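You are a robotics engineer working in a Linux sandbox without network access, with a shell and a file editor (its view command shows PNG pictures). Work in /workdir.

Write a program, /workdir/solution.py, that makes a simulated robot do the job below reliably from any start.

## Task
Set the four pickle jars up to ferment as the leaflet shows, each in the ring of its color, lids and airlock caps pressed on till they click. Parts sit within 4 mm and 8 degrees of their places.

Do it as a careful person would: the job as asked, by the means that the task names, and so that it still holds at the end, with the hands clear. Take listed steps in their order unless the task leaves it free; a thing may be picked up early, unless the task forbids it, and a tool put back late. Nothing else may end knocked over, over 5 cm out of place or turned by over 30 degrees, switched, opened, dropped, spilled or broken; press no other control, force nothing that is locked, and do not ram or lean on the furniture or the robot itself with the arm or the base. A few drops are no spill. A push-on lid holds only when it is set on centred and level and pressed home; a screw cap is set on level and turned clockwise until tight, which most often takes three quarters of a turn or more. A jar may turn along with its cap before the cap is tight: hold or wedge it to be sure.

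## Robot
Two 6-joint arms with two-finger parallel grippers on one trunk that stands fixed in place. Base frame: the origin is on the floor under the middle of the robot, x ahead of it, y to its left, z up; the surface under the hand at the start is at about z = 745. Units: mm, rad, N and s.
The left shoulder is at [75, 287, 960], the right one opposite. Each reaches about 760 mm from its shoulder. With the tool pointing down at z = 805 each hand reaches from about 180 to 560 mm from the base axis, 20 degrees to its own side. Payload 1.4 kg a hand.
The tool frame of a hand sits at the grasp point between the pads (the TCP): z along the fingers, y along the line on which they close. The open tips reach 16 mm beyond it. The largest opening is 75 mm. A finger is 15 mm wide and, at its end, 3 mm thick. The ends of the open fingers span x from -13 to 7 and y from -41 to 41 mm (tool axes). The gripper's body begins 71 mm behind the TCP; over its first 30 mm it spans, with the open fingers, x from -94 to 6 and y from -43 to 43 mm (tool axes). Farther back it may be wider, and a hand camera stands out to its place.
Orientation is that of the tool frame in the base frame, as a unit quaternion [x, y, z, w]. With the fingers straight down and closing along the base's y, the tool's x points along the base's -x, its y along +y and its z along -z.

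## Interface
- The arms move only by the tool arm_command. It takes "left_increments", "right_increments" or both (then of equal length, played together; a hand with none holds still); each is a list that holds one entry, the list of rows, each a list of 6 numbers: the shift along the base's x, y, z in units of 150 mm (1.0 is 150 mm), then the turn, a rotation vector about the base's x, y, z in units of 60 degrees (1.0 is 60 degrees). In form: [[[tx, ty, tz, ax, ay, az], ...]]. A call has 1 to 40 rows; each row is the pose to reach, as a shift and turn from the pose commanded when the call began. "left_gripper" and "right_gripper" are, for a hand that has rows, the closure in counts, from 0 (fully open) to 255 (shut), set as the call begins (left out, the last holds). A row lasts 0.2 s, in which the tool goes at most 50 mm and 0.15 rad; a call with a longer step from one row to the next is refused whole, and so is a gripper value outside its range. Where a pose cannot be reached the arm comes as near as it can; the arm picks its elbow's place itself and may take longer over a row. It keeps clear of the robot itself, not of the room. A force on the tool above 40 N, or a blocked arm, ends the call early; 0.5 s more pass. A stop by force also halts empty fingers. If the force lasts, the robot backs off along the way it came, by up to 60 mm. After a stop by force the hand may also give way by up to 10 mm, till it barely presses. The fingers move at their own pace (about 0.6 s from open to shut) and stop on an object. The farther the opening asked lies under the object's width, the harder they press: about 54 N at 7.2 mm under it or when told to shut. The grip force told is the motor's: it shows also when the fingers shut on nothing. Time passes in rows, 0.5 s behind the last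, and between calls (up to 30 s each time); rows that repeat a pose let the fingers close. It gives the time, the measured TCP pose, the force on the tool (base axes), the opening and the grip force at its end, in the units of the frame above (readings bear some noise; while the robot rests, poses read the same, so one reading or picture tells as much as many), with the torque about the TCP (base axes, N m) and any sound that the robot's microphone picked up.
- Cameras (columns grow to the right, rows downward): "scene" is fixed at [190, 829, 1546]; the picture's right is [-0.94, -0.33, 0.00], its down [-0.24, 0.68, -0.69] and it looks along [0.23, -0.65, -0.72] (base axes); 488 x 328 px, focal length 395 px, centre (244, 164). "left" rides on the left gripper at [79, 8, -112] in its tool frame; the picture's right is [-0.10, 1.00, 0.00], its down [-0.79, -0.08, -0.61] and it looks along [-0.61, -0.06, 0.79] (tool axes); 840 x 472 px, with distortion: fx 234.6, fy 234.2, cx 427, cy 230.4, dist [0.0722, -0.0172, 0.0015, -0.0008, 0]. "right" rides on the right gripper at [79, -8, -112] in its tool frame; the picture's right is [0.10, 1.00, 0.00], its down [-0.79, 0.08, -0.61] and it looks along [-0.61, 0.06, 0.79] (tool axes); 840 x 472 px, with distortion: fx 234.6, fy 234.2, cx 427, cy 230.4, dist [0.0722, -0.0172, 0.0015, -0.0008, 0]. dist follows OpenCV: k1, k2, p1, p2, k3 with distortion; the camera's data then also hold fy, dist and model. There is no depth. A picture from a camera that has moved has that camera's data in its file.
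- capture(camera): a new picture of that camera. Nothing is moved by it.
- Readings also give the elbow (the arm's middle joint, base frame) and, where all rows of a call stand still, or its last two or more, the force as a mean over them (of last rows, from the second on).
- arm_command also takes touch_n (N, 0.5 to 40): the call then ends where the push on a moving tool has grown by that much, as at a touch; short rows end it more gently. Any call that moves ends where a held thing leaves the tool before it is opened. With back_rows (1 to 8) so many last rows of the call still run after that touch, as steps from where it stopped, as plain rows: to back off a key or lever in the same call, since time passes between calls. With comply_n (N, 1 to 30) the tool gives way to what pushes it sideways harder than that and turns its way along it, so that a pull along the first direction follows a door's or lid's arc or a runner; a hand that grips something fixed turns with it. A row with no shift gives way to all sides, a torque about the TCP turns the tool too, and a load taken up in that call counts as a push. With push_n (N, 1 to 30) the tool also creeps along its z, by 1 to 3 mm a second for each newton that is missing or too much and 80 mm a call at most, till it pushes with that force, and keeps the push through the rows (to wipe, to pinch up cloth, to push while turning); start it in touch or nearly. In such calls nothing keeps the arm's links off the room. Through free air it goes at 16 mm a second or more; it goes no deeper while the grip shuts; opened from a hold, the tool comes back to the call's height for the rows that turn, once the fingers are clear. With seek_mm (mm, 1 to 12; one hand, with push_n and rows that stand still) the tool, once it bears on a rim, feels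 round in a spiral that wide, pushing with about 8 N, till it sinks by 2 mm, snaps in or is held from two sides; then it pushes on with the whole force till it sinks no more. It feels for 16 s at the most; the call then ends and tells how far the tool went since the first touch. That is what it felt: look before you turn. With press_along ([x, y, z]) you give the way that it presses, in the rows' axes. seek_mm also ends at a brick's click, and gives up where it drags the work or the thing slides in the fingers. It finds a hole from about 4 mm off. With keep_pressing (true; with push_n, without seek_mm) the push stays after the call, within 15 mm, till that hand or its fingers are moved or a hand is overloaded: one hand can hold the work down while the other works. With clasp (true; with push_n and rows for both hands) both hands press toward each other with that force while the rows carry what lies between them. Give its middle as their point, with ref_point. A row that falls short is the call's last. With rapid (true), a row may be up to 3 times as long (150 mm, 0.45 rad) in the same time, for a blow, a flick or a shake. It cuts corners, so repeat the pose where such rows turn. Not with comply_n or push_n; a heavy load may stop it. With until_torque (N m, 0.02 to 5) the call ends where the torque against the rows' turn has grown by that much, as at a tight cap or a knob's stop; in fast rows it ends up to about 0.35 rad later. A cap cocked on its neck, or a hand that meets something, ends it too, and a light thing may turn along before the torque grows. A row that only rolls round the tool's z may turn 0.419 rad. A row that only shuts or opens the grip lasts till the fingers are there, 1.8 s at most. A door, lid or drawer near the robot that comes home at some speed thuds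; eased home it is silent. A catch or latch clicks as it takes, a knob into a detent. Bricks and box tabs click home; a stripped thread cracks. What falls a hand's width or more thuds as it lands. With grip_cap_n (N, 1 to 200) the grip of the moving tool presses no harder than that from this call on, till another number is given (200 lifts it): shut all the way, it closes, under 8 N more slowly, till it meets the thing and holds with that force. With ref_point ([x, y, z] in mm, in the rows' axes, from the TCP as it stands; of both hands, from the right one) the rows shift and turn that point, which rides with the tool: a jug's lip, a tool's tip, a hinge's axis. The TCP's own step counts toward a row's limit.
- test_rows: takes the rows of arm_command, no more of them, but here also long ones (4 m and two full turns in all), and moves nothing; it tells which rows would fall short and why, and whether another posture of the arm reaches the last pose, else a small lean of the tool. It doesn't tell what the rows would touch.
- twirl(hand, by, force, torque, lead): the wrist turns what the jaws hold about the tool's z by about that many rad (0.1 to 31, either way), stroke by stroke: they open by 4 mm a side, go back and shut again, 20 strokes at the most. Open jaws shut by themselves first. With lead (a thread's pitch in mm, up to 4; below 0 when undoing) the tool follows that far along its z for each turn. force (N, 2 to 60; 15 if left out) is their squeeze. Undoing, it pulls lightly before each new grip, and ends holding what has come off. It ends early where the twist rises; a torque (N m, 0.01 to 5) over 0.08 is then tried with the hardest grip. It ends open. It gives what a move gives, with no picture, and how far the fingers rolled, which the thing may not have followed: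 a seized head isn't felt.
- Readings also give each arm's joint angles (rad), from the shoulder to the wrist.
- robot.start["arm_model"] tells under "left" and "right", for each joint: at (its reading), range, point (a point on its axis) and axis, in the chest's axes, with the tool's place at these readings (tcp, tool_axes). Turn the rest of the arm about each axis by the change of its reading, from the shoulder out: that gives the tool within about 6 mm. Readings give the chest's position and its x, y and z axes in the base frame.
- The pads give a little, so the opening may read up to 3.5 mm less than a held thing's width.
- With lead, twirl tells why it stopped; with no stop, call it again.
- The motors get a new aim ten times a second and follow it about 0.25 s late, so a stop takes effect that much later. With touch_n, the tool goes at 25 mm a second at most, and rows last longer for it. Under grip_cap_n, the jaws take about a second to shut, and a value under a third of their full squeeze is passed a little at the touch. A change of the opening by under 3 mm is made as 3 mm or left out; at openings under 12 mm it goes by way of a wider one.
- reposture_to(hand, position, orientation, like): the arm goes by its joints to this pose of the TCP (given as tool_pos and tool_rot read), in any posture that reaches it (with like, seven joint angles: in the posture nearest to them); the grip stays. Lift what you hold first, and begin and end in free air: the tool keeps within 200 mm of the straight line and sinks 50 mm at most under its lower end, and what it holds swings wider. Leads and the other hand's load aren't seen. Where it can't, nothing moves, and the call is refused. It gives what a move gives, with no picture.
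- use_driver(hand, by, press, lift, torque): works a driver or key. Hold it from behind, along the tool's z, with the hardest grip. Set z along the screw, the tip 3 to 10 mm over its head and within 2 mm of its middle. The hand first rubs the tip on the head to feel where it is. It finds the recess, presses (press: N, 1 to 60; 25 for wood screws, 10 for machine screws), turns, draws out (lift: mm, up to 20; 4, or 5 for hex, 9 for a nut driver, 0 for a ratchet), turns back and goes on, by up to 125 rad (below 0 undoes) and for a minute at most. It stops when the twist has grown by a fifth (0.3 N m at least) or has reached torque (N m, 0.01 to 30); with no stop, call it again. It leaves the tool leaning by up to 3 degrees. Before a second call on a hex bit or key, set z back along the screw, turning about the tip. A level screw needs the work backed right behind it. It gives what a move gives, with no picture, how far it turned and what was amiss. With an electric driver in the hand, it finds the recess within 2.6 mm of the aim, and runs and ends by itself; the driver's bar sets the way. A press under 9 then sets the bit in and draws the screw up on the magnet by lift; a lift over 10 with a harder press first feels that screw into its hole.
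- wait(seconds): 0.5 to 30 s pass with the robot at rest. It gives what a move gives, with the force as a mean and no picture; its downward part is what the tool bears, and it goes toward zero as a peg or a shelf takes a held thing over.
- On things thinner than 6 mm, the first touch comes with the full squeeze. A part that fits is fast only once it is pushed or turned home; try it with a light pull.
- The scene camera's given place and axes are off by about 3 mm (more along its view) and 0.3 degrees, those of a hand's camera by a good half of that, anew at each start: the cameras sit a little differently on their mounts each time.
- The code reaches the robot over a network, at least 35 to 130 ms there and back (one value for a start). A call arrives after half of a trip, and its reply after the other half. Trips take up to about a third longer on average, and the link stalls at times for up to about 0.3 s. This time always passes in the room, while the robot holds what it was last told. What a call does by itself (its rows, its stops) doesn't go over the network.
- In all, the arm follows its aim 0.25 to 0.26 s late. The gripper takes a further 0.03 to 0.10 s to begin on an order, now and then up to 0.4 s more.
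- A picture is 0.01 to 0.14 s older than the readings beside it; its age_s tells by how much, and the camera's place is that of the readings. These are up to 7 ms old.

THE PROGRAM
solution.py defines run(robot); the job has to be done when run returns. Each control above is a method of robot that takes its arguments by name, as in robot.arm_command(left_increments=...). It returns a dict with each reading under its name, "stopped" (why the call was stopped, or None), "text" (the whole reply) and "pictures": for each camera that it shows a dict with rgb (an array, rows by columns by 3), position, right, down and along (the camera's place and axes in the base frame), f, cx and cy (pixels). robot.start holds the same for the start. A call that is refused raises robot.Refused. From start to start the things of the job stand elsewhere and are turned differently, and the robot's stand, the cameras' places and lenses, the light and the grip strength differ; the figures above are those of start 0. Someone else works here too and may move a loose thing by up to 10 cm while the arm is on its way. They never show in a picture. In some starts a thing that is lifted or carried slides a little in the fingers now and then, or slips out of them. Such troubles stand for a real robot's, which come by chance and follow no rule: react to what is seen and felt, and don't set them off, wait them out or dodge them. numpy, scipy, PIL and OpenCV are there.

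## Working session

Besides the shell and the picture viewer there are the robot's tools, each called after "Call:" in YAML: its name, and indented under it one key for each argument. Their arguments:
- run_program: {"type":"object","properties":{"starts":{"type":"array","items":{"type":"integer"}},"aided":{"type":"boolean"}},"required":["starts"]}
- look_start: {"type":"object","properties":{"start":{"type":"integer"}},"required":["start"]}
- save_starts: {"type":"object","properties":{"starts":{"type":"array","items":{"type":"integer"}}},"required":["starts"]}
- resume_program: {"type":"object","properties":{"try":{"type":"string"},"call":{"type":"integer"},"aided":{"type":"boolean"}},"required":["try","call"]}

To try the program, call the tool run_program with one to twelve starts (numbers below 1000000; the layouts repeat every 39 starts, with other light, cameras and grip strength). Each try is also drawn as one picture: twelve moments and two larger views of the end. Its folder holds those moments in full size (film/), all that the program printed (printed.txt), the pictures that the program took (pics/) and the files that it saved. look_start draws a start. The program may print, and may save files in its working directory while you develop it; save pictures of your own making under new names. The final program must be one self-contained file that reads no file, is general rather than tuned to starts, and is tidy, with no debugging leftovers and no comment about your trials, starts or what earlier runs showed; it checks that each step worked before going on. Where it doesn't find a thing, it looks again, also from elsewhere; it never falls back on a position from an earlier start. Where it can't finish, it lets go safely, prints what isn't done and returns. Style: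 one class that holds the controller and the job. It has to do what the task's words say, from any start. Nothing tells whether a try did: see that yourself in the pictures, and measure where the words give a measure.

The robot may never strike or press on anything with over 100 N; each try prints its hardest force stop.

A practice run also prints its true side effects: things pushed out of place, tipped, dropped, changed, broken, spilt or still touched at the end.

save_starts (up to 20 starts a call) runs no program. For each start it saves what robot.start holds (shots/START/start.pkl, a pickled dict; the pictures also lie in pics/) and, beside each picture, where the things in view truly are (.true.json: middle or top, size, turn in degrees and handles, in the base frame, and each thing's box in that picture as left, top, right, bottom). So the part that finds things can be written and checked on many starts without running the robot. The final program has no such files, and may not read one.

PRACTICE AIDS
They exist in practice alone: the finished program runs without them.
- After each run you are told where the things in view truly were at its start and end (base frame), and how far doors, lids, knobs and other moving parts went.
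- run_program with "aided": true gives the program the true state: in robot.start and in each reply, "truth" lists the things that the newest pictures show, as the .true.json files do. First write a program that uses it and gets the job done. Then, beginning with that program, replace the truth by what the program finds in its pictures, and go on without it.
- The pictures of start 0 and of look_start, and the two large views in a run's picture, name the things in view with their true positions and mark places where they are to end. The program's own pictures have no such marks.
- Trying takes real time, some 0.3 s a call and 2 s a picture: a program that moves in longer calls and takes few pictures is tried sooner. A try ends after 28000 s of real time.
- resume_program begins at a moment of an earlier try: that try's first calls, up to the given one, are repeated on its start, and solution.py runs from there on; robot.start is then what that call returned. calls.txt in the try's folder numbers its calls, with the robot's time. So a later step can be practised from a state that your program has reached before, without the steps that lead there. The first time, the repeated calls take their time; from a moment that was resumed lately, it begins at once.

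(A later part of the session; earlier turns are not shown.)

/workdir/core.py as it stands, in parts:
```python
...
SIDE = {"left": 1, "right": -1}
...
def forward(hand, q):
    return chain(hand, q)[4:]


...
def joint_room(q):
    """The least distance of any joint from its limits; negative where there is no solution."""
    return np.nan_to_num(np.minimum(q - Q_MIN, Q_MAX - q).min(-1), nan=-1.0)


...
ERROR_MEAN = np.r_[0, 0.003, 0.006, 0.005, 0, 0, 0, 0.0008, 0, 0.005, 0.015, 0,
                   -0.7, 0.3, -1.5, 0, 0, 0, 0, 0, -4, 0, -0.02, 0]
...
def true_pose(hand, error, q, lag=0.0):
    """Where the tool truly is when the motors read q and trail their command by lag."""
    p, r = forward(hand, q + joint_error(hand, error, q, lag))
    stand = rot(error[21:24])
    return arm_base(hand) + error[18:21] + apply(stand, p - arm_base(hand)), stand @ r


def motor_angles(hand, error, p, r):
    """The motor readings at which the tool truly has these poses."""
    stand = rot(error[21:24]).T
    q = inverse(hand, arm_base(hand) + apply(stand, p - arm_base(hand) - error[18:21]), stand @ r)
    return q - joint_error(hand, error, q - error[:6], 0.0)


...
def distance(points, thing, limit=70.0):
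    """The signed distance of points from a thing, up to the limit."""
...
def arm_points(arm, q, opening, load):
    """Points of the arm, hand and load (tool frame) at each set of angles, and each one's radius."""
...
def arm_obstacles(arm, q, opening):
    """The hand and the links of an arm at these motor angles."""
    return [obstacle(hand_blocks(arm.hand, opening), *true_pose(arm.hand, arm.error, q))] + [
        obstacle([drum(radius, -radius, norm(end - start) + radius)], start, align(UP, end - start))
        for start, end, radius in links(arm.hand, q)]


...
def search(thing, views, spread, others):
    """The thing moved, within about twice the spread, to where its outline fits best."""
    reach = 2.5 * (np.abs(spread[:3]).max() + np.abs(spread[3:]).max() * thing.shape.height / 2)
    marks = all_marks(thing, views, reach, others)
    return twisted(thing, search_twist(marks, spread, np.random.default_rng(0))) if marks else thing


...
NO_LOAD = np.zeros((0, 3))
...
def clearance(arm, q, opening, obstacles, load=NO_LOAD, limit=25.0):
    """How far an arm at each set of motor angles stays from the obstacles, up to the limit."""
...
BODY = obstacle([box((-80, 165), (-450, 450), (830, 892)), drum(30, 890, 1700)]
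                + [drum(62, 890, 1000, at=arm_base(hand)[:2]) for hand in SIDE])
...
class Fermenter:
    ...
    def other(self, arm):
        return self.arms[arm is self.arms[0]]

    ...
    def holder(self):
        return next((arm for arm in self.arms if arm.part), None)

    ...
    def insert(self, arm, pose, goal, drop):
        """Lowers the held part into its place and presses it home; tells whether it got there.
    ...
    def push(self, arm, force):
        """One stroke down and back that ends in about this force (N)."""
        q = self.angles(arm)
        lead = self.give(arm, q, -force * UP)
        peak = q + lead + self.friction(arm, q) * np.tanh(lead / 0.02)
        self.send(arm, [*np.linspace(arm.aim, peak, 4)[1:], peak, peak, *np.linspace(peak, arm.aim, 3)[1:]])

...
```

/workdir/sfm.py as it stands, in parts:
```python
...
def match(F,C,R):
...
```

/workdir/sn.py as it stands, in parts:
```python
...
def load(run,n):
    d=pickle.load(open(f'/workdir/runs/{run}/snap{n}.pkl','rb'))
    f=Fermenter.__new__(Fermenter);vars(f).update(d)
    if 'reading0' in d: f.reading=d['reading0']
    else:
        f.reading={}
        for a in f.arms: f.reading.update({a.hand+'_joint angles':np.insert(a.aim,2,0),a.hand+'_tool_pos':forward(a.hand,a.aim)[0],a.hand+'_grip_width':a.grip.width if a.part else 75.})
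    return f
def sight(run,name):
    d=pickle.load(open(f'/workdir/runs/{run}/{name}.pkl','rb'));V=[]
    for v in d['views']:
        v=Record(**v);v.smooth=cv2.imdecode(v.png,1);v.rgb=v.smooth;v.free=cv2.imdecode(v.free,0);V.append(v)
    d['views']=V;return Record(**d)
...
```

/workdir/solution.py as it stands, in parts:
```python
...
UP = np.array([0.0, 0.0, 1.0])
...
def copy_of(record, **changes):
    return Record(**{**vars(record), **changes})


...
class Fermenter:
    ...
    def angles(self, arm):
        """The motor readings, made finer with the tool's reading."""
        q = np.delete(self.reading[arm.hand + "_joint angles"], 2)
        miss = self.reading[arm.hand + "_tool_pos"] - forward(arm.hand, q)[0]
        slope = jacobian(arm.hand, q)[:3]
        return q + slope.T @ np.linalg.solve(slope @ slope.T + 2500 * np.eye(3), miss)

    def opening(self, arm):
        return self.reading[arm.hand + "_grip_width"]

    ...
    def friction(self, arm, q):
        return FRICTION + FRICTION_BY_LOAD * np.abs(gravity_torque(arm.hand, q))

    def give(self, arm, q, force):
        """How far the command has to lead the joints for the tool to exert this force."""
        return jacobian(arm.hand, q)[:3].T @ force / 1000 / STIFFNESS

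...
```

```bash
cd /workdir; sed -n 266,292p runs/032_start76/log.txt | cut -c1-400; echo; sed -n 128,145p runs/032_start73/log.txt | cut -c1-300; sed -n 250,272p runs/032_start73/calls.txt; ls runs/032_start73/*.pkl | tail -30 | tr '\n' ' '
```

```text
516 FETCH airlock right [ 377.3 -545.2  758.8] tilt 90 lean 61 w30 h45 gap 14.0 t=1024 cpu=118
    sight 519 [ 0.2  0.7 -0.1] 0.3deg [44] hv [-0.2  1.  -0.5]
    down miss [ 0.  -1.1 -0.1] F [-7.8  7.8  2.7] trim [ 0.7 -6.9 -4.   4.7  0.6 -3.9] [ 1  1 -1 -1  1  1]
    lift 523 [0. 0. 0.] 0.0deg [50] 50 1
    width 29.1 grip [ 0.5 -1.1  1.4]
523 DELIVER airlock yellow right lean 61 drop 0 gap 14.0
    load 527 [-0.8  1.2  2.6] 0.2deg goal [-1.1 -0.4  0. ] off [-0.2 -1.2 50. ] tilt 0.1 (59, 56, 78) ERR [-0.3 -0.1 -1. ] hv [-0.2  1.  -0.5]
    load 530 [0.5 0.9 1.3] 0.9deg goal [0.5 0.6 0. ] off [ 1.1 -0.5 28.9] tilt 0.8 (54, 52, 76) ERR [-0.6  0.6  0.9] hv [ 1.4 -0.7  2.6]
    load 533 [ 0.4  0.4 -0.3] 0.2deg goal [0.3 0.5 0. ] off [-0.3 -0.3 24.1] tilt 0.5 (59, 58, 73) ERR [-0.1 -0.1  1.1] hv [-0.1  0.  -0.6]
      push0 z+10.7 F [ 1.2 -1.4  4.7] xy [0.1 0. ] tilt 0.1
      push0 z+0.5 F [-0.6 -2.6  5.1] xy [0.6 0.8] tilt 0.4
      push8 z+0.6 F [ 1.2 -0.2  4.6] xy [ 1.1 -0.1] tilt 0.6
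      push18 z-6.6 F [ 0.8 -1.2 15.2] xy [-3.1 -1.7] tilt 0.9
!! Setback: right hand out of reach, approached as far as the arm can
537 SURVEY 
    EXTRA 538 {'heard': 'pop'}
    EXTRA 541 {'heard': 'thud'}
    sits 559 True [58] [-0.3  2.   0.3] 1.3deg
    sits 559 True [62] [-0.1  1.7  0.1] 0.6deg
    sits 559 True [56] [1.3 1.8 0.2] 0.3deg
    sits 559 False [32] [0.4 1.3 1.1] 0.7deg
    sits 559 False [15] [1.9 2.1 0.4] 0.6deg
    sits 559 True [35] [-0.5 -2.4 -1. ] 0.7deg
WORLD 559 n 18 caddy [ 405.1 -120.9  744.5] [4, 4, 4, 1] c(280,-267,758;24|98/80) c(307,-382,761;0|96/80) c(348,-335,761;0|94/80) c(572,-563,751;0|93/77) a(335,-326,1013;45|83/52)
559 PUT DOWN
    down miss [-0.3  2.  -2.2] F [-0.9 -0.7  5.8] trim [-1.  -7.3 -1.8 -0.8 -2.5 -0.5] [ 1  1  1 -1  1  1]
!! Setback: the weight has to be taken anew

!! Setback: left hand out of reach, approached as far as the arm can
260 SURVEY 
!! Setback: left hand out of reach, approached as far as the arm can
261 SURVEY 
!! Setback: left hand out of reach, approached as far as the arm can
!! Setback: left hand out of reach, approached as far as the arm can
263 PUT DOWN
    down miss [-0.9 -1.   2. ] F [-0.9 -0.6  9.9] trim [ -4.4 -13.6   5.6 -11.9  -7.   -0.8] [ 1  1  1 -1  1  1]
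!! Not done in the green ring: lid, airlock, cap
!! Not done in the orange ring: lid, airlock, cap
!! Not done in the purple ring: lid, airlock, cap
!! Not done in the yellow ring: weight, lid, airlock, cap
!! END [2, 2, 2, 1] calls 272 t 579 cpu 86
250 539.7 s arm_command
251 540.7 s arm_command
252 543.1 s arm_command
253 543.2 s capture
254 548.0 s arm_command
255 549.9 s arm_command
256 550.7 s arm_command
257 551.5 s arm_command
258 552.2 s arm_command
259 553.0 s arm_command
260 553.9 s arm_command
261 554.6 s arm_command
262 555.4 s arm_command
263 556.2 s arm_command
264 560.0 s arm_command
265 564.2 s arm_command
266 567.1 s arm_command
267 568.1 s arm_command
268 570.7 s arm_command
269 574.0 s arm_command
270 574.7 s reposture_to
271 578.2 s arm_command
272 579.0 s reposture_to
runs/032_start73/sight86.pkl runs/032_start73/sight90.pkl runs/032_start73/sight93.pkl runs/032_start73/sight96.pkl runs/032_start73/sight99.pkl runs/032_start73/snap0.pkl runs/032_start73/snap106.pkl runs/032_start73/snap116.pkl runs/032_start73/snap137.pkl runs/032_start73/snap148.pkl runs/032_start73/snap169.pkl runs/032_start73/snap179.pkl runs/032_start73/snap195.pkl runs/032_start73/snap204.pkl runs/032_start73/snap221.pkl runs/032_start73/snap230.pkl runs/032_start73/snap244.pkl runs/032_start73/snap253.pkl runs/032_start73/snap255.pkl runs/032_start73/snap256.pkl runs/032_start73/snap257.pkl runs/032_start73/snap258.pkl runs/032_start73/snap259.pkl runs/032_start73/snap260.pkl runs/032_start73/snap261.pkl runs/032_start73/snap48.pkl runs/032_start73/snap57.pkl runs/032_start73/snap77.pkl runs/032_start73/snap86.pkl runs/032_start73/survey48.pkl # NOTES (dev only)
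```

```bash
cd /workdir; grep -n "test_rows" *.py | head; cat sn.py; cat > /tmp/a.py <<'EOF'
import sys;sys.path.insert(0,'/workdir')
import pickle,numpy as np
from core import *
np.set_printoptions(precision=3,suppress=True,linewidth=200)
for run,ns in (('032_start73',(253,255,256,261)),('032_start76',(523,537))):
  for n in ns:
    s=pickle.load(open(f'/workdir/runs/{run}/snap{n}.pkl','rb'));r=s['reading0']
    print(run,n,{k:v for k,v in r.items() if not k.startswith(('left_','right_','chest'))})
    for a in s['arms']:
        q=np.delete(r[a.hand+'_joint angles'],2);print('  ',a.hand,q,'room',joint_room(q),forward(a.hand,q)[0],a.adrift)
    a,b=s['arms'];qa,qb=(np.delete(r[x.hand+'_joint angles'],2) for x in (a,b))
    print('   gap',clearance(a,qa[None],75,arm_obstacles(b,qb,75),limit=100.),[clearance(x,q[None],75,[BODY],limit=100.) for x,q in((a,qa),(b,qb))])
EOF
python3 /tmp/a.py
```

```text
# offline: controller from a snapshot (angles = aims unless the reading was saved)
from tl import *
import core
def load(run,n):
    d=pickle.load(open(f'/workdir/runs/{run}/snap{n}.pkl','rb'))
    f=Fermenter.__new__(Fermenter);vars(f).update(d)
    if 'reading0' in d: f.reading=d['reading0']
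    else:
        f.reading={}
        for a in f.arms: f.reading.update({a.hand+'_joint angles':np.insert(a.aim,2,0),a.hand+'_tool_pos':forward(a.hand,a.aim)[0],a.hand+'_grip_width':a.grip.width if a.part else 75.})
    return f
def sight(run,name):
    d=pickle.load(open(f'/workdir/runs/{run}/{name}.pkl','rb'));V=[]
    for v in d['views']:
        v=Record(**v);v.smooth=cv2.imdecode(v.png,1);v.rgb=v.smooth;v.free=cv2.imdecode(v.free,0);V.append(v)
    d['views']=V;return Record(**d)
def show(things,view,others=(),mm=45,S=300,at=None,raw=False):
    p=middle(things[0]) if at is None else at
    uv,d=project(view,p);w=mm*view.focal[0]/max(d,1);k=S/(2*w)
    M=np.array([[k,0,S/2-k*uv[0]],[0,k,S/2-k*uv[1]]])
    im=cv2.warpAffine(view.smooth[...,::-1].copy(),M,(S,S),flags=cv2.INTER_CUBIC)
    for t,col in zip([] if raw else things,[(0,255,0),(255,255,0),(255,0,255)]*9):
        m=edge_marks(t,view,1,cover(t,view,list(others)))
        if m is not None:
            for u in m.pixels@M[:,:2].T+M[:,2]: cv2.circle(im,(int(u[0]*8),int(u[1]*8)),9,col,-1,cv2.LINE_AA,3)
    return im
032_start73 253 {'stopped': None, 'time_s': 543.1, "left joints allow a turn about the tool's z of": [2.094, -2.094]}
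   left [-0.358  0.482  1.766  0.668  1.548 -0.059] room 0.868 [418.064 432.681 843.109] False
   right [ 0.347  0.74   1.148  0.389  1.325 -0.276] room 0.698 [617.512 -67.722 948.742] False
   gap [100.] [array([100.]), array([100.])]
032_start73 255 {'stopped': None, 'time_s': 549.9, 'right hand out of reach, approached as far as the arm can': 'row 3 (row 3: the arm would meet the other arm; short by 19.0 mm and 0.07 rad)', "right joints allow a turn about the tool's z of": [2.269, 0.0]}
   left [0.504 0.86  0.831 1.251 1.56  0.101] room 0.28500000000000014 [473.124  65.043 918.279] True
   right [ 0.361  0.604  1.237  0.405  1.346 -0.257] room 0.7870000000000001 [594.979 -70.052 987.355] True
   gap [25.623] [array([100.]), array([100.])]
032_start73 256 {'stopped': None, 'time_s': 550.7, 'left hand out of reach, approached as far as the arm can': 'row 1 (row 1: the arm would meet the other arm; short by 6.0 mm and 0.035 rad)', "left joints allow a turn about the tool's z of": [0.0, -1.92]}
   left [0.504 0.86  0.831 1.251 1.56  0.101] room 0.28500000000000014 [473.124  65.043 918.279] True
   right [ 0.361  0.602  1.241  0.405  1.347 -0.255] room 0.7910000000000001 [594.237 -70.419 986.809] True
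   gap [25.539] [array([100.]), array([100.])]
032_start73 261 {'stopped': None, 'time_s': 554.6, 'left hand out of reach, approached as far as the arm can': 'row 1 (row 1: the arm would meet the other arm; short by 6.0 mm and 0.035 rad)', "left joints allow a turn about the tool's z of": [0.0, -1.92]}
   left [0.506 0.86  0.831 1.251 1.562 0.101] room 0.28500000000000014 [472.816  64.506 918.267] True
   right [ 0.363  0.602  1.243  0.405  1.347 -0.255] room 0.7930000000000001 [593.419 -69.487 985.987] True
   gap [23.863] [array([100.]), array([100.])]
032_start76 523 {'stopped': None, 'time_s': 1042.5, "right joints allow a turn about the tool's z of": [1.396, -2.793]}
   left [ 0.857 -0.258  2.258  0.33   1.524 -0.044] room 0.7959999999999998 [281.045  35.867 970.632] False
   right [-0.92   1.03   1.058  1.311  1.133  0.628] room 0.2250000000000001 [ 377.123 -561.445  829.371] False
   gap [100.] [array([81.908]), array([100.])]
032_start76 537 {'stopped': None, 'time_s': 1071.8, 'right hand out of reach, approached as far as the arm can': "row 5 (row 5: the arm would meet the robot's body; short by 24.0 mm and 0.087 rad)", "right joints allow a turn about the tool's z of": [0.0, -1.396]}
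   left [1.042 0.079 1.953 0.311 1.663 0.086] room 1.1009999999999998 [286.016 -63.922 969.061] True
   right [ 0.229 -0.305  2.796 -0.391  1.14  -0.211] room 0.258 [ 350.738 -169.522  900.477] True
   gap [49.522] [array([81.225]), array([47.154])]
```

```bash
cd /workdir; python3 - <<'EOF'
import cv2,glob,numpy as np
a=sorted(glob.glob('runs/032_start73/film/*'));print(a)
b=sorted(glob.glob('runs/032_start76/film/*'));print(b)
cv2.imwrite('v/a.png',np.vstack([np.hstack([cv2.imread(f) for f in a[-2:]]),np.hstack([cv2.imread(f) for f in b[-3:-1]])]))
EOF
```

```text
['runs/032_start73/film/00_0s.png', 'runs/032_start73/film/01_28s.png', 'runs/032_start73/film/02_49s.png', 'runs/032_start73/film/03_76s.png', 'runs/032_start73/film/04_133s.png', 'runs/032_start73/film/05_162s.png', 'runs/032_start73/film/06_211s.png', 'runs/032_start73/film/07_250s.png', 'runs/032_start73/film/08_318s.png', 'runs/032_start73/film/09_398s.png', 'runs/032_start73/film/10_468s.png', 'runs/032_start73/film/11_579s.png']
['runs/032_start76/film/00_0s.png', 'runs/032_start76/film/01_39s.png', 'runs/032_start76/film/02_122s.png', 'runs/032_start76/film/03_179s.png', 'runs/032_start76/film/04_253s.png', 'runs/032_start76/film/05_402s.png', 'runs/032_start76/film/06_552s.png', 'runs/032_start76/film/07_847s.png', 'runs/032_start76/film/08_992s.png', 'runs/032_start76/film/09_1168s.png', 'runs/032_start76/film/10_1443s.png', 'runs/032_start76/film/11_1630s.png']
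```

View /workdir/v/a.png

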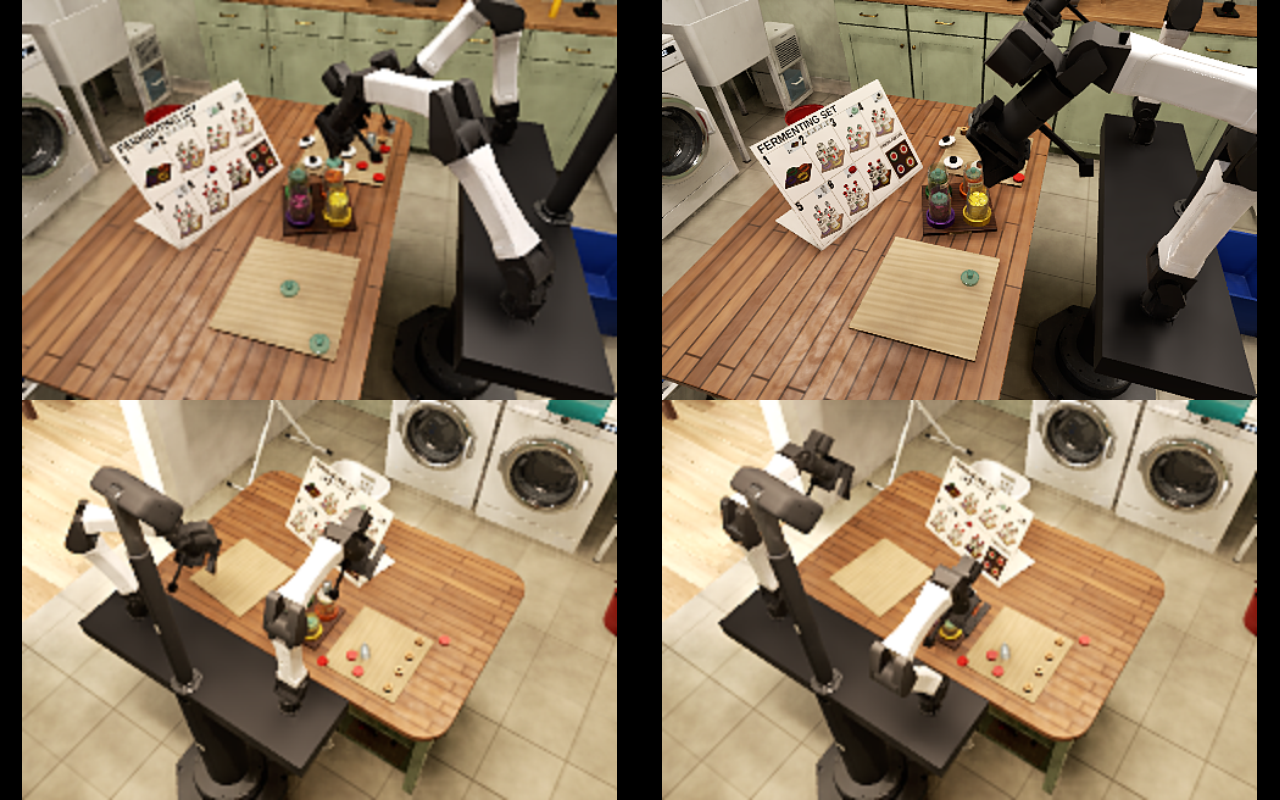

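```bash
cd /workdir; cat > /tmp/a.py <<'EOF'
import sys;sys.path.insert(0,'/workdir')
from sn import *
np.set_printoptions(precision=3,suppress=True,linewidth=200)
f=load('032_start73',256)
a,b=f.arms;qa,qb=f.angles(a),f.angles(b)
print(a.error[:6],b.error[:6])
for err in (None,0):
    x,y=(copy_of(k,error=k.error*0) if err==0 else k for k in (a,b))
    for w in (0,40,75):
        O=arm_obstacles(y,qb,w);P=arm_obstacles(x,qa,14)
        print(err,w,[round(clearance(x,qa[None],14,[o],limit=100.)[0]) for o in O],[round(clearance(y,qb[None],w,[o],limit=100.)[0]) for o in P])
print(f.opening(a),f.opening(b))
f=load('032_start76',537);a=f.arms[1];q=f.angles(a);z=copy_of(a,error=0*a.error)
for F in (0,8,12,14,16,18,28):
    lead=f.give(a,q,-F*UP);peak=q+lead+f.friction(a,q)*np.tanh(lead/0.02);print(F,peak,joint_room(peak),clearance(z,peak[None],30,[BODY],limit=100.))
EOF
python3 /tmp/a.py; grep -l test_rows runs/*/solution.py | head; sed -n 1,60p $(grep -l test_rows runs/*/solution.py | tail -1)
```

```text
[ 0.038  0.013 -0.003 -0.013  0.044  0.09 ] [-0.034 -0.005 -0.     0.068 -0.033  0.022]
None 0 [40, 100, 100, 75, 86] [57, 100, 100, 94, 27]
None 40 [40, 100, 100, 75, 86] [54, 100, 100, 92, 27]
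None 75 [27, 100, 100, 75, 86] [38, 100, 92, 75, 21]
0 0 [17, 100, 100, 75, 86] [54, 100, 81, 79, 4]
0 40 [17, 100, 100, 75, 86] [51, 100, 81, 77, 4]
0 75 [4, 100, 100, 75, 86] [35, 100, 72, 60, -1]
14.3 75.0
0 [ 0.229 -0.307  2.796 -0.391  1.14  -0.211] 0.25792338024931594 [47.16]
8 [ 0.229 -0.262  2.848 -0.234  1.177 -0.212] 0.20638364809640564 [8.035]
12 [ 0.229 -0.247  2.867 -0.164  1.191 -0.213] 0.1871658364987483 [-12.469]
14 [ 0.229 -0.239  2.876 -0.128  1.197 -0.213] 0.17778650527765594 [-22.54]
16 [ 0.229 -0.232  2.886 -0.093  1.204 -0.214] 0.16844813654344337 [-29.762]
18 [ 0.229 -0.224  2.895 -0.058  1.21  -0.214] 0.15912598227399055 [-30.417]
28 [ 0.229 -0.188  2.941  0.118  1.241 -0.216] 0.11256123891772507 [-33.937]
runs/004_start0/solution.py
runs/017_start25/solution.py
runs/018_start18/solution.py
runs/018_start25/solution.py
runs/018_start3/solution.py
import sys; sys.path.insert(0,'/workdir')
from exp import *
def rows(h,q0,Q):
    p,r=forward(h,np.vstack([q0,Q]));return [np.hstack([(p[1:]-p[0])/150,rotvec(r[1:]@r[0].T)/(np.pi/3)]).tolist()]
def run(robot):
    s=X(robot);s.log=[];L,R=s.arms
    s.fixtures=[STAND,obstacle([box((150,900),(-900,900),(700,880))])]
    s.travel(R,REST+[-1.2,0,0,0,0,0]);s.travel(L,REST)
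    g=np.random.default_rng(int(s.reading['left_tool_pos'][0]));out=[]
    for phase,n in ((0,260),(1,120)):
        if phase: s.travel(R,inverse('right',np.array([430,-20,930.]),tool_down(.65+g.normal()*.4,g.uniform(0,.8))))
        k=0
        while k<n:
            q=g.uniform([-1.5,-1.3,.45,-1.53,.1,-2.05],[1.9,2.0,3.05,1.53,3.0,2.05]);p,r=forward('left',q)
            if not(760<p[2]<1250 and p[0]>120 and r[2,2]<.5): continue
            if phase and norm(p-[430,-20,1000])>220: continue
            k+=1;Q=np.linspace(L.aim,q,31)[1:]
            try: t=robot.test_rows(left_increments=rows('left',L.aim,Q))['text']
            except robot.Refused as e: t='REF'+str(e)
            out.append((phase,Q,t,R.aim))
    pickle.dump(out,open('tests.pkl','wb'))
```

```bash
cd /workdir; cat > /tmp/a.py <<'EOF'
import glob,re,numpy as np,collections,pickle
for kind in ('airlock','lid','cap'):
  print(kind)
  for f in sorted(glob.glob('/workdir/runs/03[02]_start*/log.txt')):
    L=open(f).read().split('\n');k=None;out=[];cur=[]
    for l in L:
        m=re.match(r'\d+ DELIVER (\w+) \w+ \w+ lean (-?\d+)',l)
        if m: k=m[1];lean=m[2]
        m=re.match(r'\s+push(\d+) z([-+.\d]+)',l)
        if m and k==kind: cur.append((m[1],m[2]))
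        if 'pressed' in l and k==kind:
            out.append(f'[{lean}] '+(' '.join(f'{a}:{float(b):.0f}' for a,b in cur[1:]) if kind=='airlock' else cur[-1][0])+('' if 'True' in l else ' X'));cur=[]
    print(f[18:25],' | '.join(out))
T=pickle.load(open('/workdir/runs/018_start25/tests.pkl','rb'))
c=collections.Counter(re.sub(r'[-\d.]+','#',t[2])[:230] for t in T)
for k,v in c.most_common(8): print(v,repr(k))
EOF
python3 /tmp/a.py
```

```text
airlock
start48 [45] 4:16 X | [45] 0:1 8:1 18:1 | [37] 0:0 8:-0 18:-0 | [29] 4:9 0:2 8:1 18:1 | [13] 0:1 8:1 18:0
start50 [29] 0:3 8:0 18:-0 | [29] 0:0 8:0 18:-0 | [37] 0:0 8:0 18:0 | [37] 4:14 X | [37] 0:-0 8:-1 18:-1
start51 [29] 4:6 0:2 8:2 18:2 | [21] 0:0 8:-0 18:0 | [13] 4:6 0:0 8:0 18:-0 | [-45] 4:3 0:3 8:2 18:2
start54 [37] 4:15 X | [37] 0:-1 8:-1 18:-1 | [21] 0:0 8:0 18:0 | [21] 0:0 8:0 18:0 | [13] 4:15 X | [13] 0:-0 8:-0 18:-0
start55 [53] 0:0 8:-0 18:-0 | [53] 4:15 X | [53] 4:15 X | [53] 0:-0 8:0 18:-0 | [37] 0:-1 8:-1 18:-1 | [90] 0:-0 8:-1 18:-1
start56 [21] 4:10 0:2 8:2 18:2 | [13] 4:10 0:-1 8:-1 18:-1 | [79] 0:-1 8:-1 18:-1 | [-44] 0:1 8:1 18:1
start58 [45] 4:6 0:8 8:1 18:0 | [37] 0:-0 8:-0 18:-0 | [37] 0:0 8:0 18:0 | [-43] 0:4 8:4 18:4 X | [-43] 4:15 X | [-43] 4:19 X | [-43] 0:3 8:3 18:3
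start69 [37] 4:14 X | [37] 4:14 X | [37] 4:15 X | [37] 0:-1 8:-1 18:-1 | [29] 4:6 0:1 8:0 18:0 | [37] 0:1 8:1 18:1 | [91] 0:-1 8:-1 18:-1
start11 [37] 0:0 8:0 18:0 | [21] 0:0 8:0 18:0 | [29] 0:0 8:-0 18:0 | [53] 0:0 8:-0 18:-0
start60 [45] 0:2 8:1 18:1 | [37] 4:14 9:-0 0:0 8:-0 18:-0 | [29] 4:6 0:0 8:0 18:0 | [37] 4:2 0:0 8:0 18:0
start64 [37] 0:-0 8:-1 18:-1 | [29] 0:-0 8:-1 18:-1 | [29] 4:15 9:1 0:0 8:-0 18:-0 | [13] 4:14 9:2 0:-0 8:-0 18:-0
start70 [37] 0:-0 8:-0 18:-0 | [21] 4:4 0:0 8:0 18:0 | [21] 0:2 8:-0 18:-0 | [13] 0:-0 8:-0 18:-0
start73 
start74 [45] 4:4 0:3 8:2 18:2 28:-2 | [37] 0:0 8:0 18:-0 | [37] 0:0 8:0 18:0 | [21] 0:-0 8:-0 18:-0
start75 [45] 0:2 8:2 18:2 28:-0 | [29] 0:2 8:0 18:0 | [70] 0:-1 8:-1 18:-1 | [21] 4:6 0:1 8:1 18:0
start76 [13] 0:2 8:0 18:-0 | [13] 0:1 8:1 18:1 | [13] 0:-0 8:-1 18:-0
lid
start48 [45] 0 | [29] 23 | [29] 17 | [13] 17
start50 [29] 23 | [20] 23 | [13] 23 | [13] 17
start51 [29] 17 | [21] 17 | [13] 17 | [37] 23
start54 [29] 17 | [21] 17 | [13] 17 | [13] 23
start55 [21] 23 | [37] 17 | [37] 17 | [37] 17
start56 [21] 17 | [13] 17 | [13] 17 | [13] 17
start58 [29] 17 | [37] 17 | [29] 17 | [45] 17
start69 [37] 17 | [29] 23 | [21] 17 | [13] 17
start11 [37] 17 | [21] 17 | [21] 17 | [29] 17
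start60 [37] 17 | [37] 0 | [29] 17 | [21] 17
start64 [37] 7 X | [44] 17 | [21] 17 | [5] 17 | [29] 17
start70 [29] 17 | [21] 0 | [21] 17 | [29] 17
start73 
start74 [45] 0 | [37] 0 | [5] 17 | [13] 17
start75 [37] 17 | [29] 17 | [21] 23 | [13] 23
start76 [13] 23 | [13] 17 | [13] 17 | [29] 23
cap
start48 [29] 16 | [37] 7 X | [37] 22 | [29] 22 | [21] 16
start50 [29] 16 | [21] 16 | [28] 16 | [13] 16
start51 [30] 16 | [21] 16 | [21] 16 | [14] 16
start54 [30] 7 X | [30] 16 | [21] 16 | [21] 16 | [13] 16
start55 [29] 16 | [38] 16 | [21] 16 | [29] 16
start56 [29] 22 | [13] 16 | [13] 16 | [13] 16
start58 [29] 22 | [37] 16 | [29] 16 | [21] 22
start69 [37] 16 | [29] 16 | [21] 16 | [13] 16
start11 [37] 7 X | [37] 16 | [29] 22 | [21] 16 | [13] 16
start60 [37] 16 | [13] 22 | [29] 16 | [-30] 16
start64 [21] 22 | [29] 16 | [21] 16 | [13] 16
start70 [13] 22 | [30] 22 | [21] 16 | [13] 16
start73 
start74 [29] 22 | [37] 16 | [29] 16 | [21] 16
start75 [29] 0 | [38] 16 | [29] 16 | [21] 16
start76 
275 'every row is in reach'
9 "left hand would fall short: row #, # (row #: the arm would meet the robot's body; short by # mm and # rad; no clear posture reaches the last pose from here; it does with the tool turned by [#, #, #] rad about the base axes)"
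7 'left hand would fall short: row #, #, #, # (row #: the arm would meet the other arm; short by # mm and # rad; no clear posture reaches the last pose from here; it does with the tool turned by [#, #, #] rad about the base axes)'
4 "left hand would fall short: row #, #, #, #, #, #, #, #, #, # (row #: the arm would meet the robot's body; short by # mm and # rad; no clear posture reaches the last pose from here)"
4 "left hand would fall short: row #, #, #, # (row #: the arm would meet the robot's body; short by # mm and # rad; no clear posture reaches the last pose from here)"
4 'left hand would fall short: row #, #, # (row #: the arm would meet the other arm; short by # mm and # rad; no clear posture reaches the last pose from here)'
3 'left hand would fall short: row # (row #: the arm would meet the other arm; short by # mm and # rad; no clear posture reaches the last pose from here; it does with the tool turned by [#, #, #] rad about the base axes)'
3 "left hand would fall short: row #, #, # (row #: the arm would meet the robot's body; short by # mm and # rad; no clear posture reaches the last pose from here)"
```

```bash
cd /workdir; grep -c TAKE runs/*/log.txt | grep -v ":0"; cat > /tmp/a.py <<'EOF'
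import sys;sys.path.insert(0,'/workdir')
import glob,re,pickle
from core import *
np.set_printoptions(precision=0,suppress=True,linewidth=200)
L,R=(Record(hand=h,error=0*ERROR_MEAN) for h in SIDE)
ok=[];bad=[]
for f in glob.glob('/workdir/runs/018_start*/tests.pkl'):
  for ph,Q,t,qr in pickle.load(open(f,'rb')):
    if not ph or t.startswith('REF'): continue
    m=re.search(r'short: row ([\d, ]+) \(row \d+: (.*?);',t)
    if m and 'other arm' not in m[2]: continue
    k=int(m[1].split(',')[0])-1 if m else 30
    O=arm_obstacles(R,qr,75);P,rad=arm_points(L,Q,75,NO_LOAD)
    D=np.array([distance(P.reshape(-1,3),o,150.).reshape(len(Q),-1)-rad for o in O])
    g=lambda d:(d[0][rad<10].min(),d[1:][:,rad<10].min(),d[0][rad>=10].min(),d[1:][:,rad>=10].min())
    if k: ok.append(g(D[:,:k].min(1)))
    if m: bad.append(np.r_[g(D[:,k-1]),g(D[:,k])])
ok=np.array(ok);bad=np.array(bad)
print('pass: hand-hand, hand-link, link-hand, link-link');print(np.sort(ok,0)[:12].T)
print(len(bad));b=bad[np.argsort(-bad[:,4:].min(1))];print(b[:25])
EOF
python3 /tmp/a.py
```

```text
runs/027_start61/log.txt:3
runs/027_start62/log.txt:1
runs/027_start66/log.txt:1
runs/028_start71/log.txt:1
runs/028_start92/log.txt:2
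runs/029_start45/log.txt:1
runs/029_start47/log.txt:1
runs/030_start50/log.txt:1
runs/030_start54/log.txt:1
runs/032_start75/log.txt:1
pass: hand-hand, hand-link, link-hand, link-link
[[-32. -31. -30. -30. -29. -26. -23. -22. -22. -21. -21. -21.]
 [-21. -21. -21. -16. -16. -15. -15. -15. -13. -13. -13. -13.]
 [-11. -10. -10. -10. -10.  -9.  -8.  -8.  -8.  -8.  -7.  -7.]
 [-30. -29. -27. -27. -27. -27. -26. -25. -25. -23. -19. -19.]]
150
[[ 25.   8. 105. 105.  34.   8. 105. 105.]
 [ 25.   8. 105. 105.  34.   8. 105. 105.]
 [ 25.   8. 105. 105.  34.   8. 105. 105.]
 [  9.   8. 105.  90.   3.   1. 105.  79.]
 [  3.   2. 105.  63.   3.  -1. 105.  53.]
 [  4.  -1. 105.  54.  -2.  -0.  95.  45.]
 [  3.  -1. 105.  54.  -2.  -0.  95.  45.]
 [ 34.   9. 105. 105.  18.  -4. 105. 105.]
 [  3.   2. 105.  80.   2.  -5. 101.  69.]
 [  4.   2. 105.  80.   2.  -5. 101.  69.]
 [ 50.   2.  12.  37.  37.  -7.  -4.  23.]
 [ 49.   1.  11.  36.  36.  -7.  -5.  22.]
 [ 50.   1.  12.  37.  37.  -7.  -4.  23.]
 [ 13.   2. 105.  99.   1.  -8. 105.  85.]
 [ 13.   2. 105.  99.   0.  -8. 105.  85.]
 [ 15.  -3. 105. 105.   6.  -9. 105. 104.]
 [ 15.  -3. 105. 105.   6.  -9. 105. 104.]
 [ 14.  -3. 105. 105.   5.  -9. 105. 103.]
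 [ 15. 110.   3.  65.  13. 111.  -9.  60.]
 [ 15. 110.   3.  65.  13. 111.  -9.  60.]
 [ 15. 110.   2.  65.  13. 111.  -9.  60.]
 [-13.  36.   9.  29. -10.  31.  -5.  23.]
 [ 11.  -1. 105.  96.  -2. -10. 105.  82.]
 [ 10.  83.   7.  63.  -7.  76. -11.  56.]
 [-12.   2.   4.  36. -11.  -1.  -7.  36.]]
```

```bash
cd /workdir; grep -B6 -A2 "out of reach" runs/030_start54/log.txt | cut -c1-250; cat > /tmp/a.py <<'EOF'
import sys;sys.path.insert(0,'/workdir')
import glob,re,pickle
from sn import *
np.set_printoptions(precision=0,suppress=True,linewidth=200)
L,R=(Record(hand=h,error=0*ERROR_MEAN) for h in SIDE)
ok=[];bad=[]
for f in glob.glob('/workdir/runs/018_start*/tests.pkl'):
  for ph,Q,t,qr in pickle.load(open(f,'rb')):
    if t.startswith('REF'): continue
    m=re.search(r'short: row ([\d, ]+) \(row \d+: (.*?);',t)
    if m and 'body' not in m[2]: continue
    k=int(m[1].split(',')[0])-1 if m else 30
    g=clearance(L,Q,75,[BODY],limit=100.)
    if k: ok.append(g[:k].min())
    if m: bad.append((g[k-1],g[k]))
print(np.sort(ok)[:40]);bad=np.array(bad);print(len(bad),bad[np.argsort(-bad[:,1])][:60].T)
for f in sorted(glob.glob('/workdir/runs/0*/log.txt')):
    T=open(f).read().split('\n')
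    for i,l in enumerate(T):
        if ' TAKE ' in l:
            run=f.split('/')[3];n=int(l.split()[0])
            try:
                s=load(run,n);giver=s.holder()
            except Exception as e:
                n2=max(int(x.split('snap')[1][:-4]) for x in glob.glob(f'/workdir/runs/{run}/snap*.pkl') if int(x.split('snap')[1][:-4])<=n);s=load(run,n2);giver=s.holder()
            m=re.search(r'sight (\d+)',T[i+1])
            if not m: print(run,l[:60],T[i+1][:80]);continue
            v=sight(run,'sight'+m[1]).views[0]
            import pickle
            A={a.hand:a for a in s.arms};vs=sight(run,'sight'+m[1]).views;q={v.hand:v.q for v in vs}
            tk=s.other(giver);p,r=true_pose(tk.hand,tk.error,q[tk.hand]);out=[]
            Q=motor_angles(tk.hand,tk.error,p+np.array([0,30,40,50])[:,None]*r[:,2],np.stack([r]*4))
            z=lambda a:copy_of(a,error=0*a.error)
            print(run,l[:70],'true',clearance(tk,Q,44,arm_obstacles(giver,q[giver.hand],30)[:1]),'read',clearance(z(tk),Q,44,arm_obstacles(z(giver),q[giver.hand],30)[:1]),[x[:60] for x in T[i+1:i+6] if '!!' in x])
EOF
python3 /tmp/a.py
```

```text
    sight 464 [ 0.9 -0.4 -0.6] 3.7deg [48] hv [0.1 0.8 0.5]
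    down miss [-0.7  0.4 -1.2] F [0.4 3.6 2.7] trim [-0.1 -6.   5.4 -9.   0.5  4.2] [ 1  1  1 -1  1  1]
    width 29.0 grip [ 2.5  2.1 -1.6]
468 DELIVER airlock yellow left lean 13 drop 0 gap 10.7
    load 473 [-0.4 -1.3  0.9] 2.8deg goal [-0.8  1.5  0. ] off [-1.1 -2.9 43.4] tilt 2.1 (43, 84, 83) ? hv [0.1 0.8 0.5]
    load 476 [-0.7  0.6  0.4] 3.0deg goal [0.6 0.1 0. ] off [ 0.6 -1.9 23.5] tilt 3.1 (43, 76, 78) ? hv [ 0.8 -1.2 -2. ]
!! Setback: out of reach
476 SURVEY 
    sits 494 True [62] [-0.3  0.   0. ] 0.8deg
[-52. -52. -52. -46. -39. -39. -39. -34. -33. -33. -33. -33. -32. -32. -32. -32. -31. -29. -29. -29. -28. -28. -28. -25. -25. -25. -25. -25. -25. -25. -25. -25. -23. -23. -23. -23. -23. -23. -21.
 -21.]
135 [[ 43.  42.  42.  13.  13.  13.   9.   9.   8.  10.  10.  10.   4.   4.   3.   9.   9.   9.  12.  12.  11.  10.  10.   8.   1.   1.   1.  -4.   6.   9.  -4.   1.   8.   5.  -4.   1.   1.   0.   8.
   -0.  -1.  13.   4.   3.   3.  12.   3.  10.  -1.  -3.  -1.  -4.  -4.  -1.   1.   1.  -7.  -7.  -7.   4.]
 [ 34.  34.  34.   5.   5.   5.   4.   3.   3.  -0.  -0.  -0.  -1.  -1.  -1.  -4.  -4.  -4.  -5.  -6.  -6.  -7.  -7.  -8.  -9.  -9.  -9.  -9.  -9.  -9.  -9.  -9. -10. -10. -10. -10. -10. -10. -10.
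  -11. -11. -11. -11. -11. -11. -11. -11. -13. -14. -14. -14. -14. -14. -14. -14. -14. -15. -15. -15. -15.]]
027_start61 413 TAKE airlock left [334.3  33.3 995.9] tilt 68 lean 29 w30 h44 gap  true [25. 16. 12.  5.] read [25. 20. 11.  7.] []
027_start61 419 TAKE airlock left [334.5  32.3 995.8] tilt 68 lean 29 w30 h44 gap  true [25. 21. 17.  9.] read [25. 25. 17. 10.] []
027_start61 500 TAKE airlock left [ 382.5  -32.7 1008.8] tilt 71 lean 45 w30 h44 g true [25. 12. 11.  4.] read [25. 13.  8.  7.] []
027_start62 178 TAKE jar right [ 346.7  -15.6 1070.9] tilt 56 lean 29 w60 h70 gap  true [10.  3.  3. -2.] read [9. 2. 2. 1.] []
027_start66 428 TAKE airlock left [331.7  35.3 994. ] tilt 68 lean 29 w30 h44 gap  true [25. 16. 14.  5.] read [25. 16.  7.  2.] []
028_start71 314 TAKE jar right [ 377.2  -31.2 1052.5] tilt 84 lean 13 w6     EXTRA 315 {'stopped': 'stopped in row 21 (left hand): the held thing left th
028_start92 465 TAKE airlock left [ 341.7   76.8 1033.4] tilt 50 lean 37 w30 h48 g true [19.  8.  2. -4.] read [17. -2. -2. -4.] []
028_start92 523 TAKE cap left [ 383.    13.1 1023.8] tilt 25 lean -75 w36 h7 gap 0 true [8. 7. 7. 6.] read [6. 5. 4. 4.] []
029_start45 694 TAKE airlock left [335.5  61.5 993.5] tilt 29 lean 13 w30 h45 gap  true [25. 13. 10.  5.] read [25.  9.  4. -0.] []
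029_start47 468 TAKE weight right [ 377.   -58.8 1032.7] tilt 65 lean 13 w16 h33 g true [25. 14.  8.  3.] read [25. 12.  7.  4.] []
030_start50 491 TAKE airlock left [344.2  49.8 993.7] tilt 36 lean 37 w30 h58 gap  true [16.  5.  4. -2.] read [15. -0. -5. -6.] []
030_start54 454 TAKE airlock left [ 295.6   43.4 1009.9] tilt 45 lean 13 w30 h45 g true [25. 14.  7.  1.] read [25. 16.  6. -3.] []
032_start75 483 TAKE airlock left [ 276.9   49.4 1061.8] tilt 62 lean 21 w30 h49 g true [25.  8.  7.  3.] read [25.  8.  5.  4.] []
```

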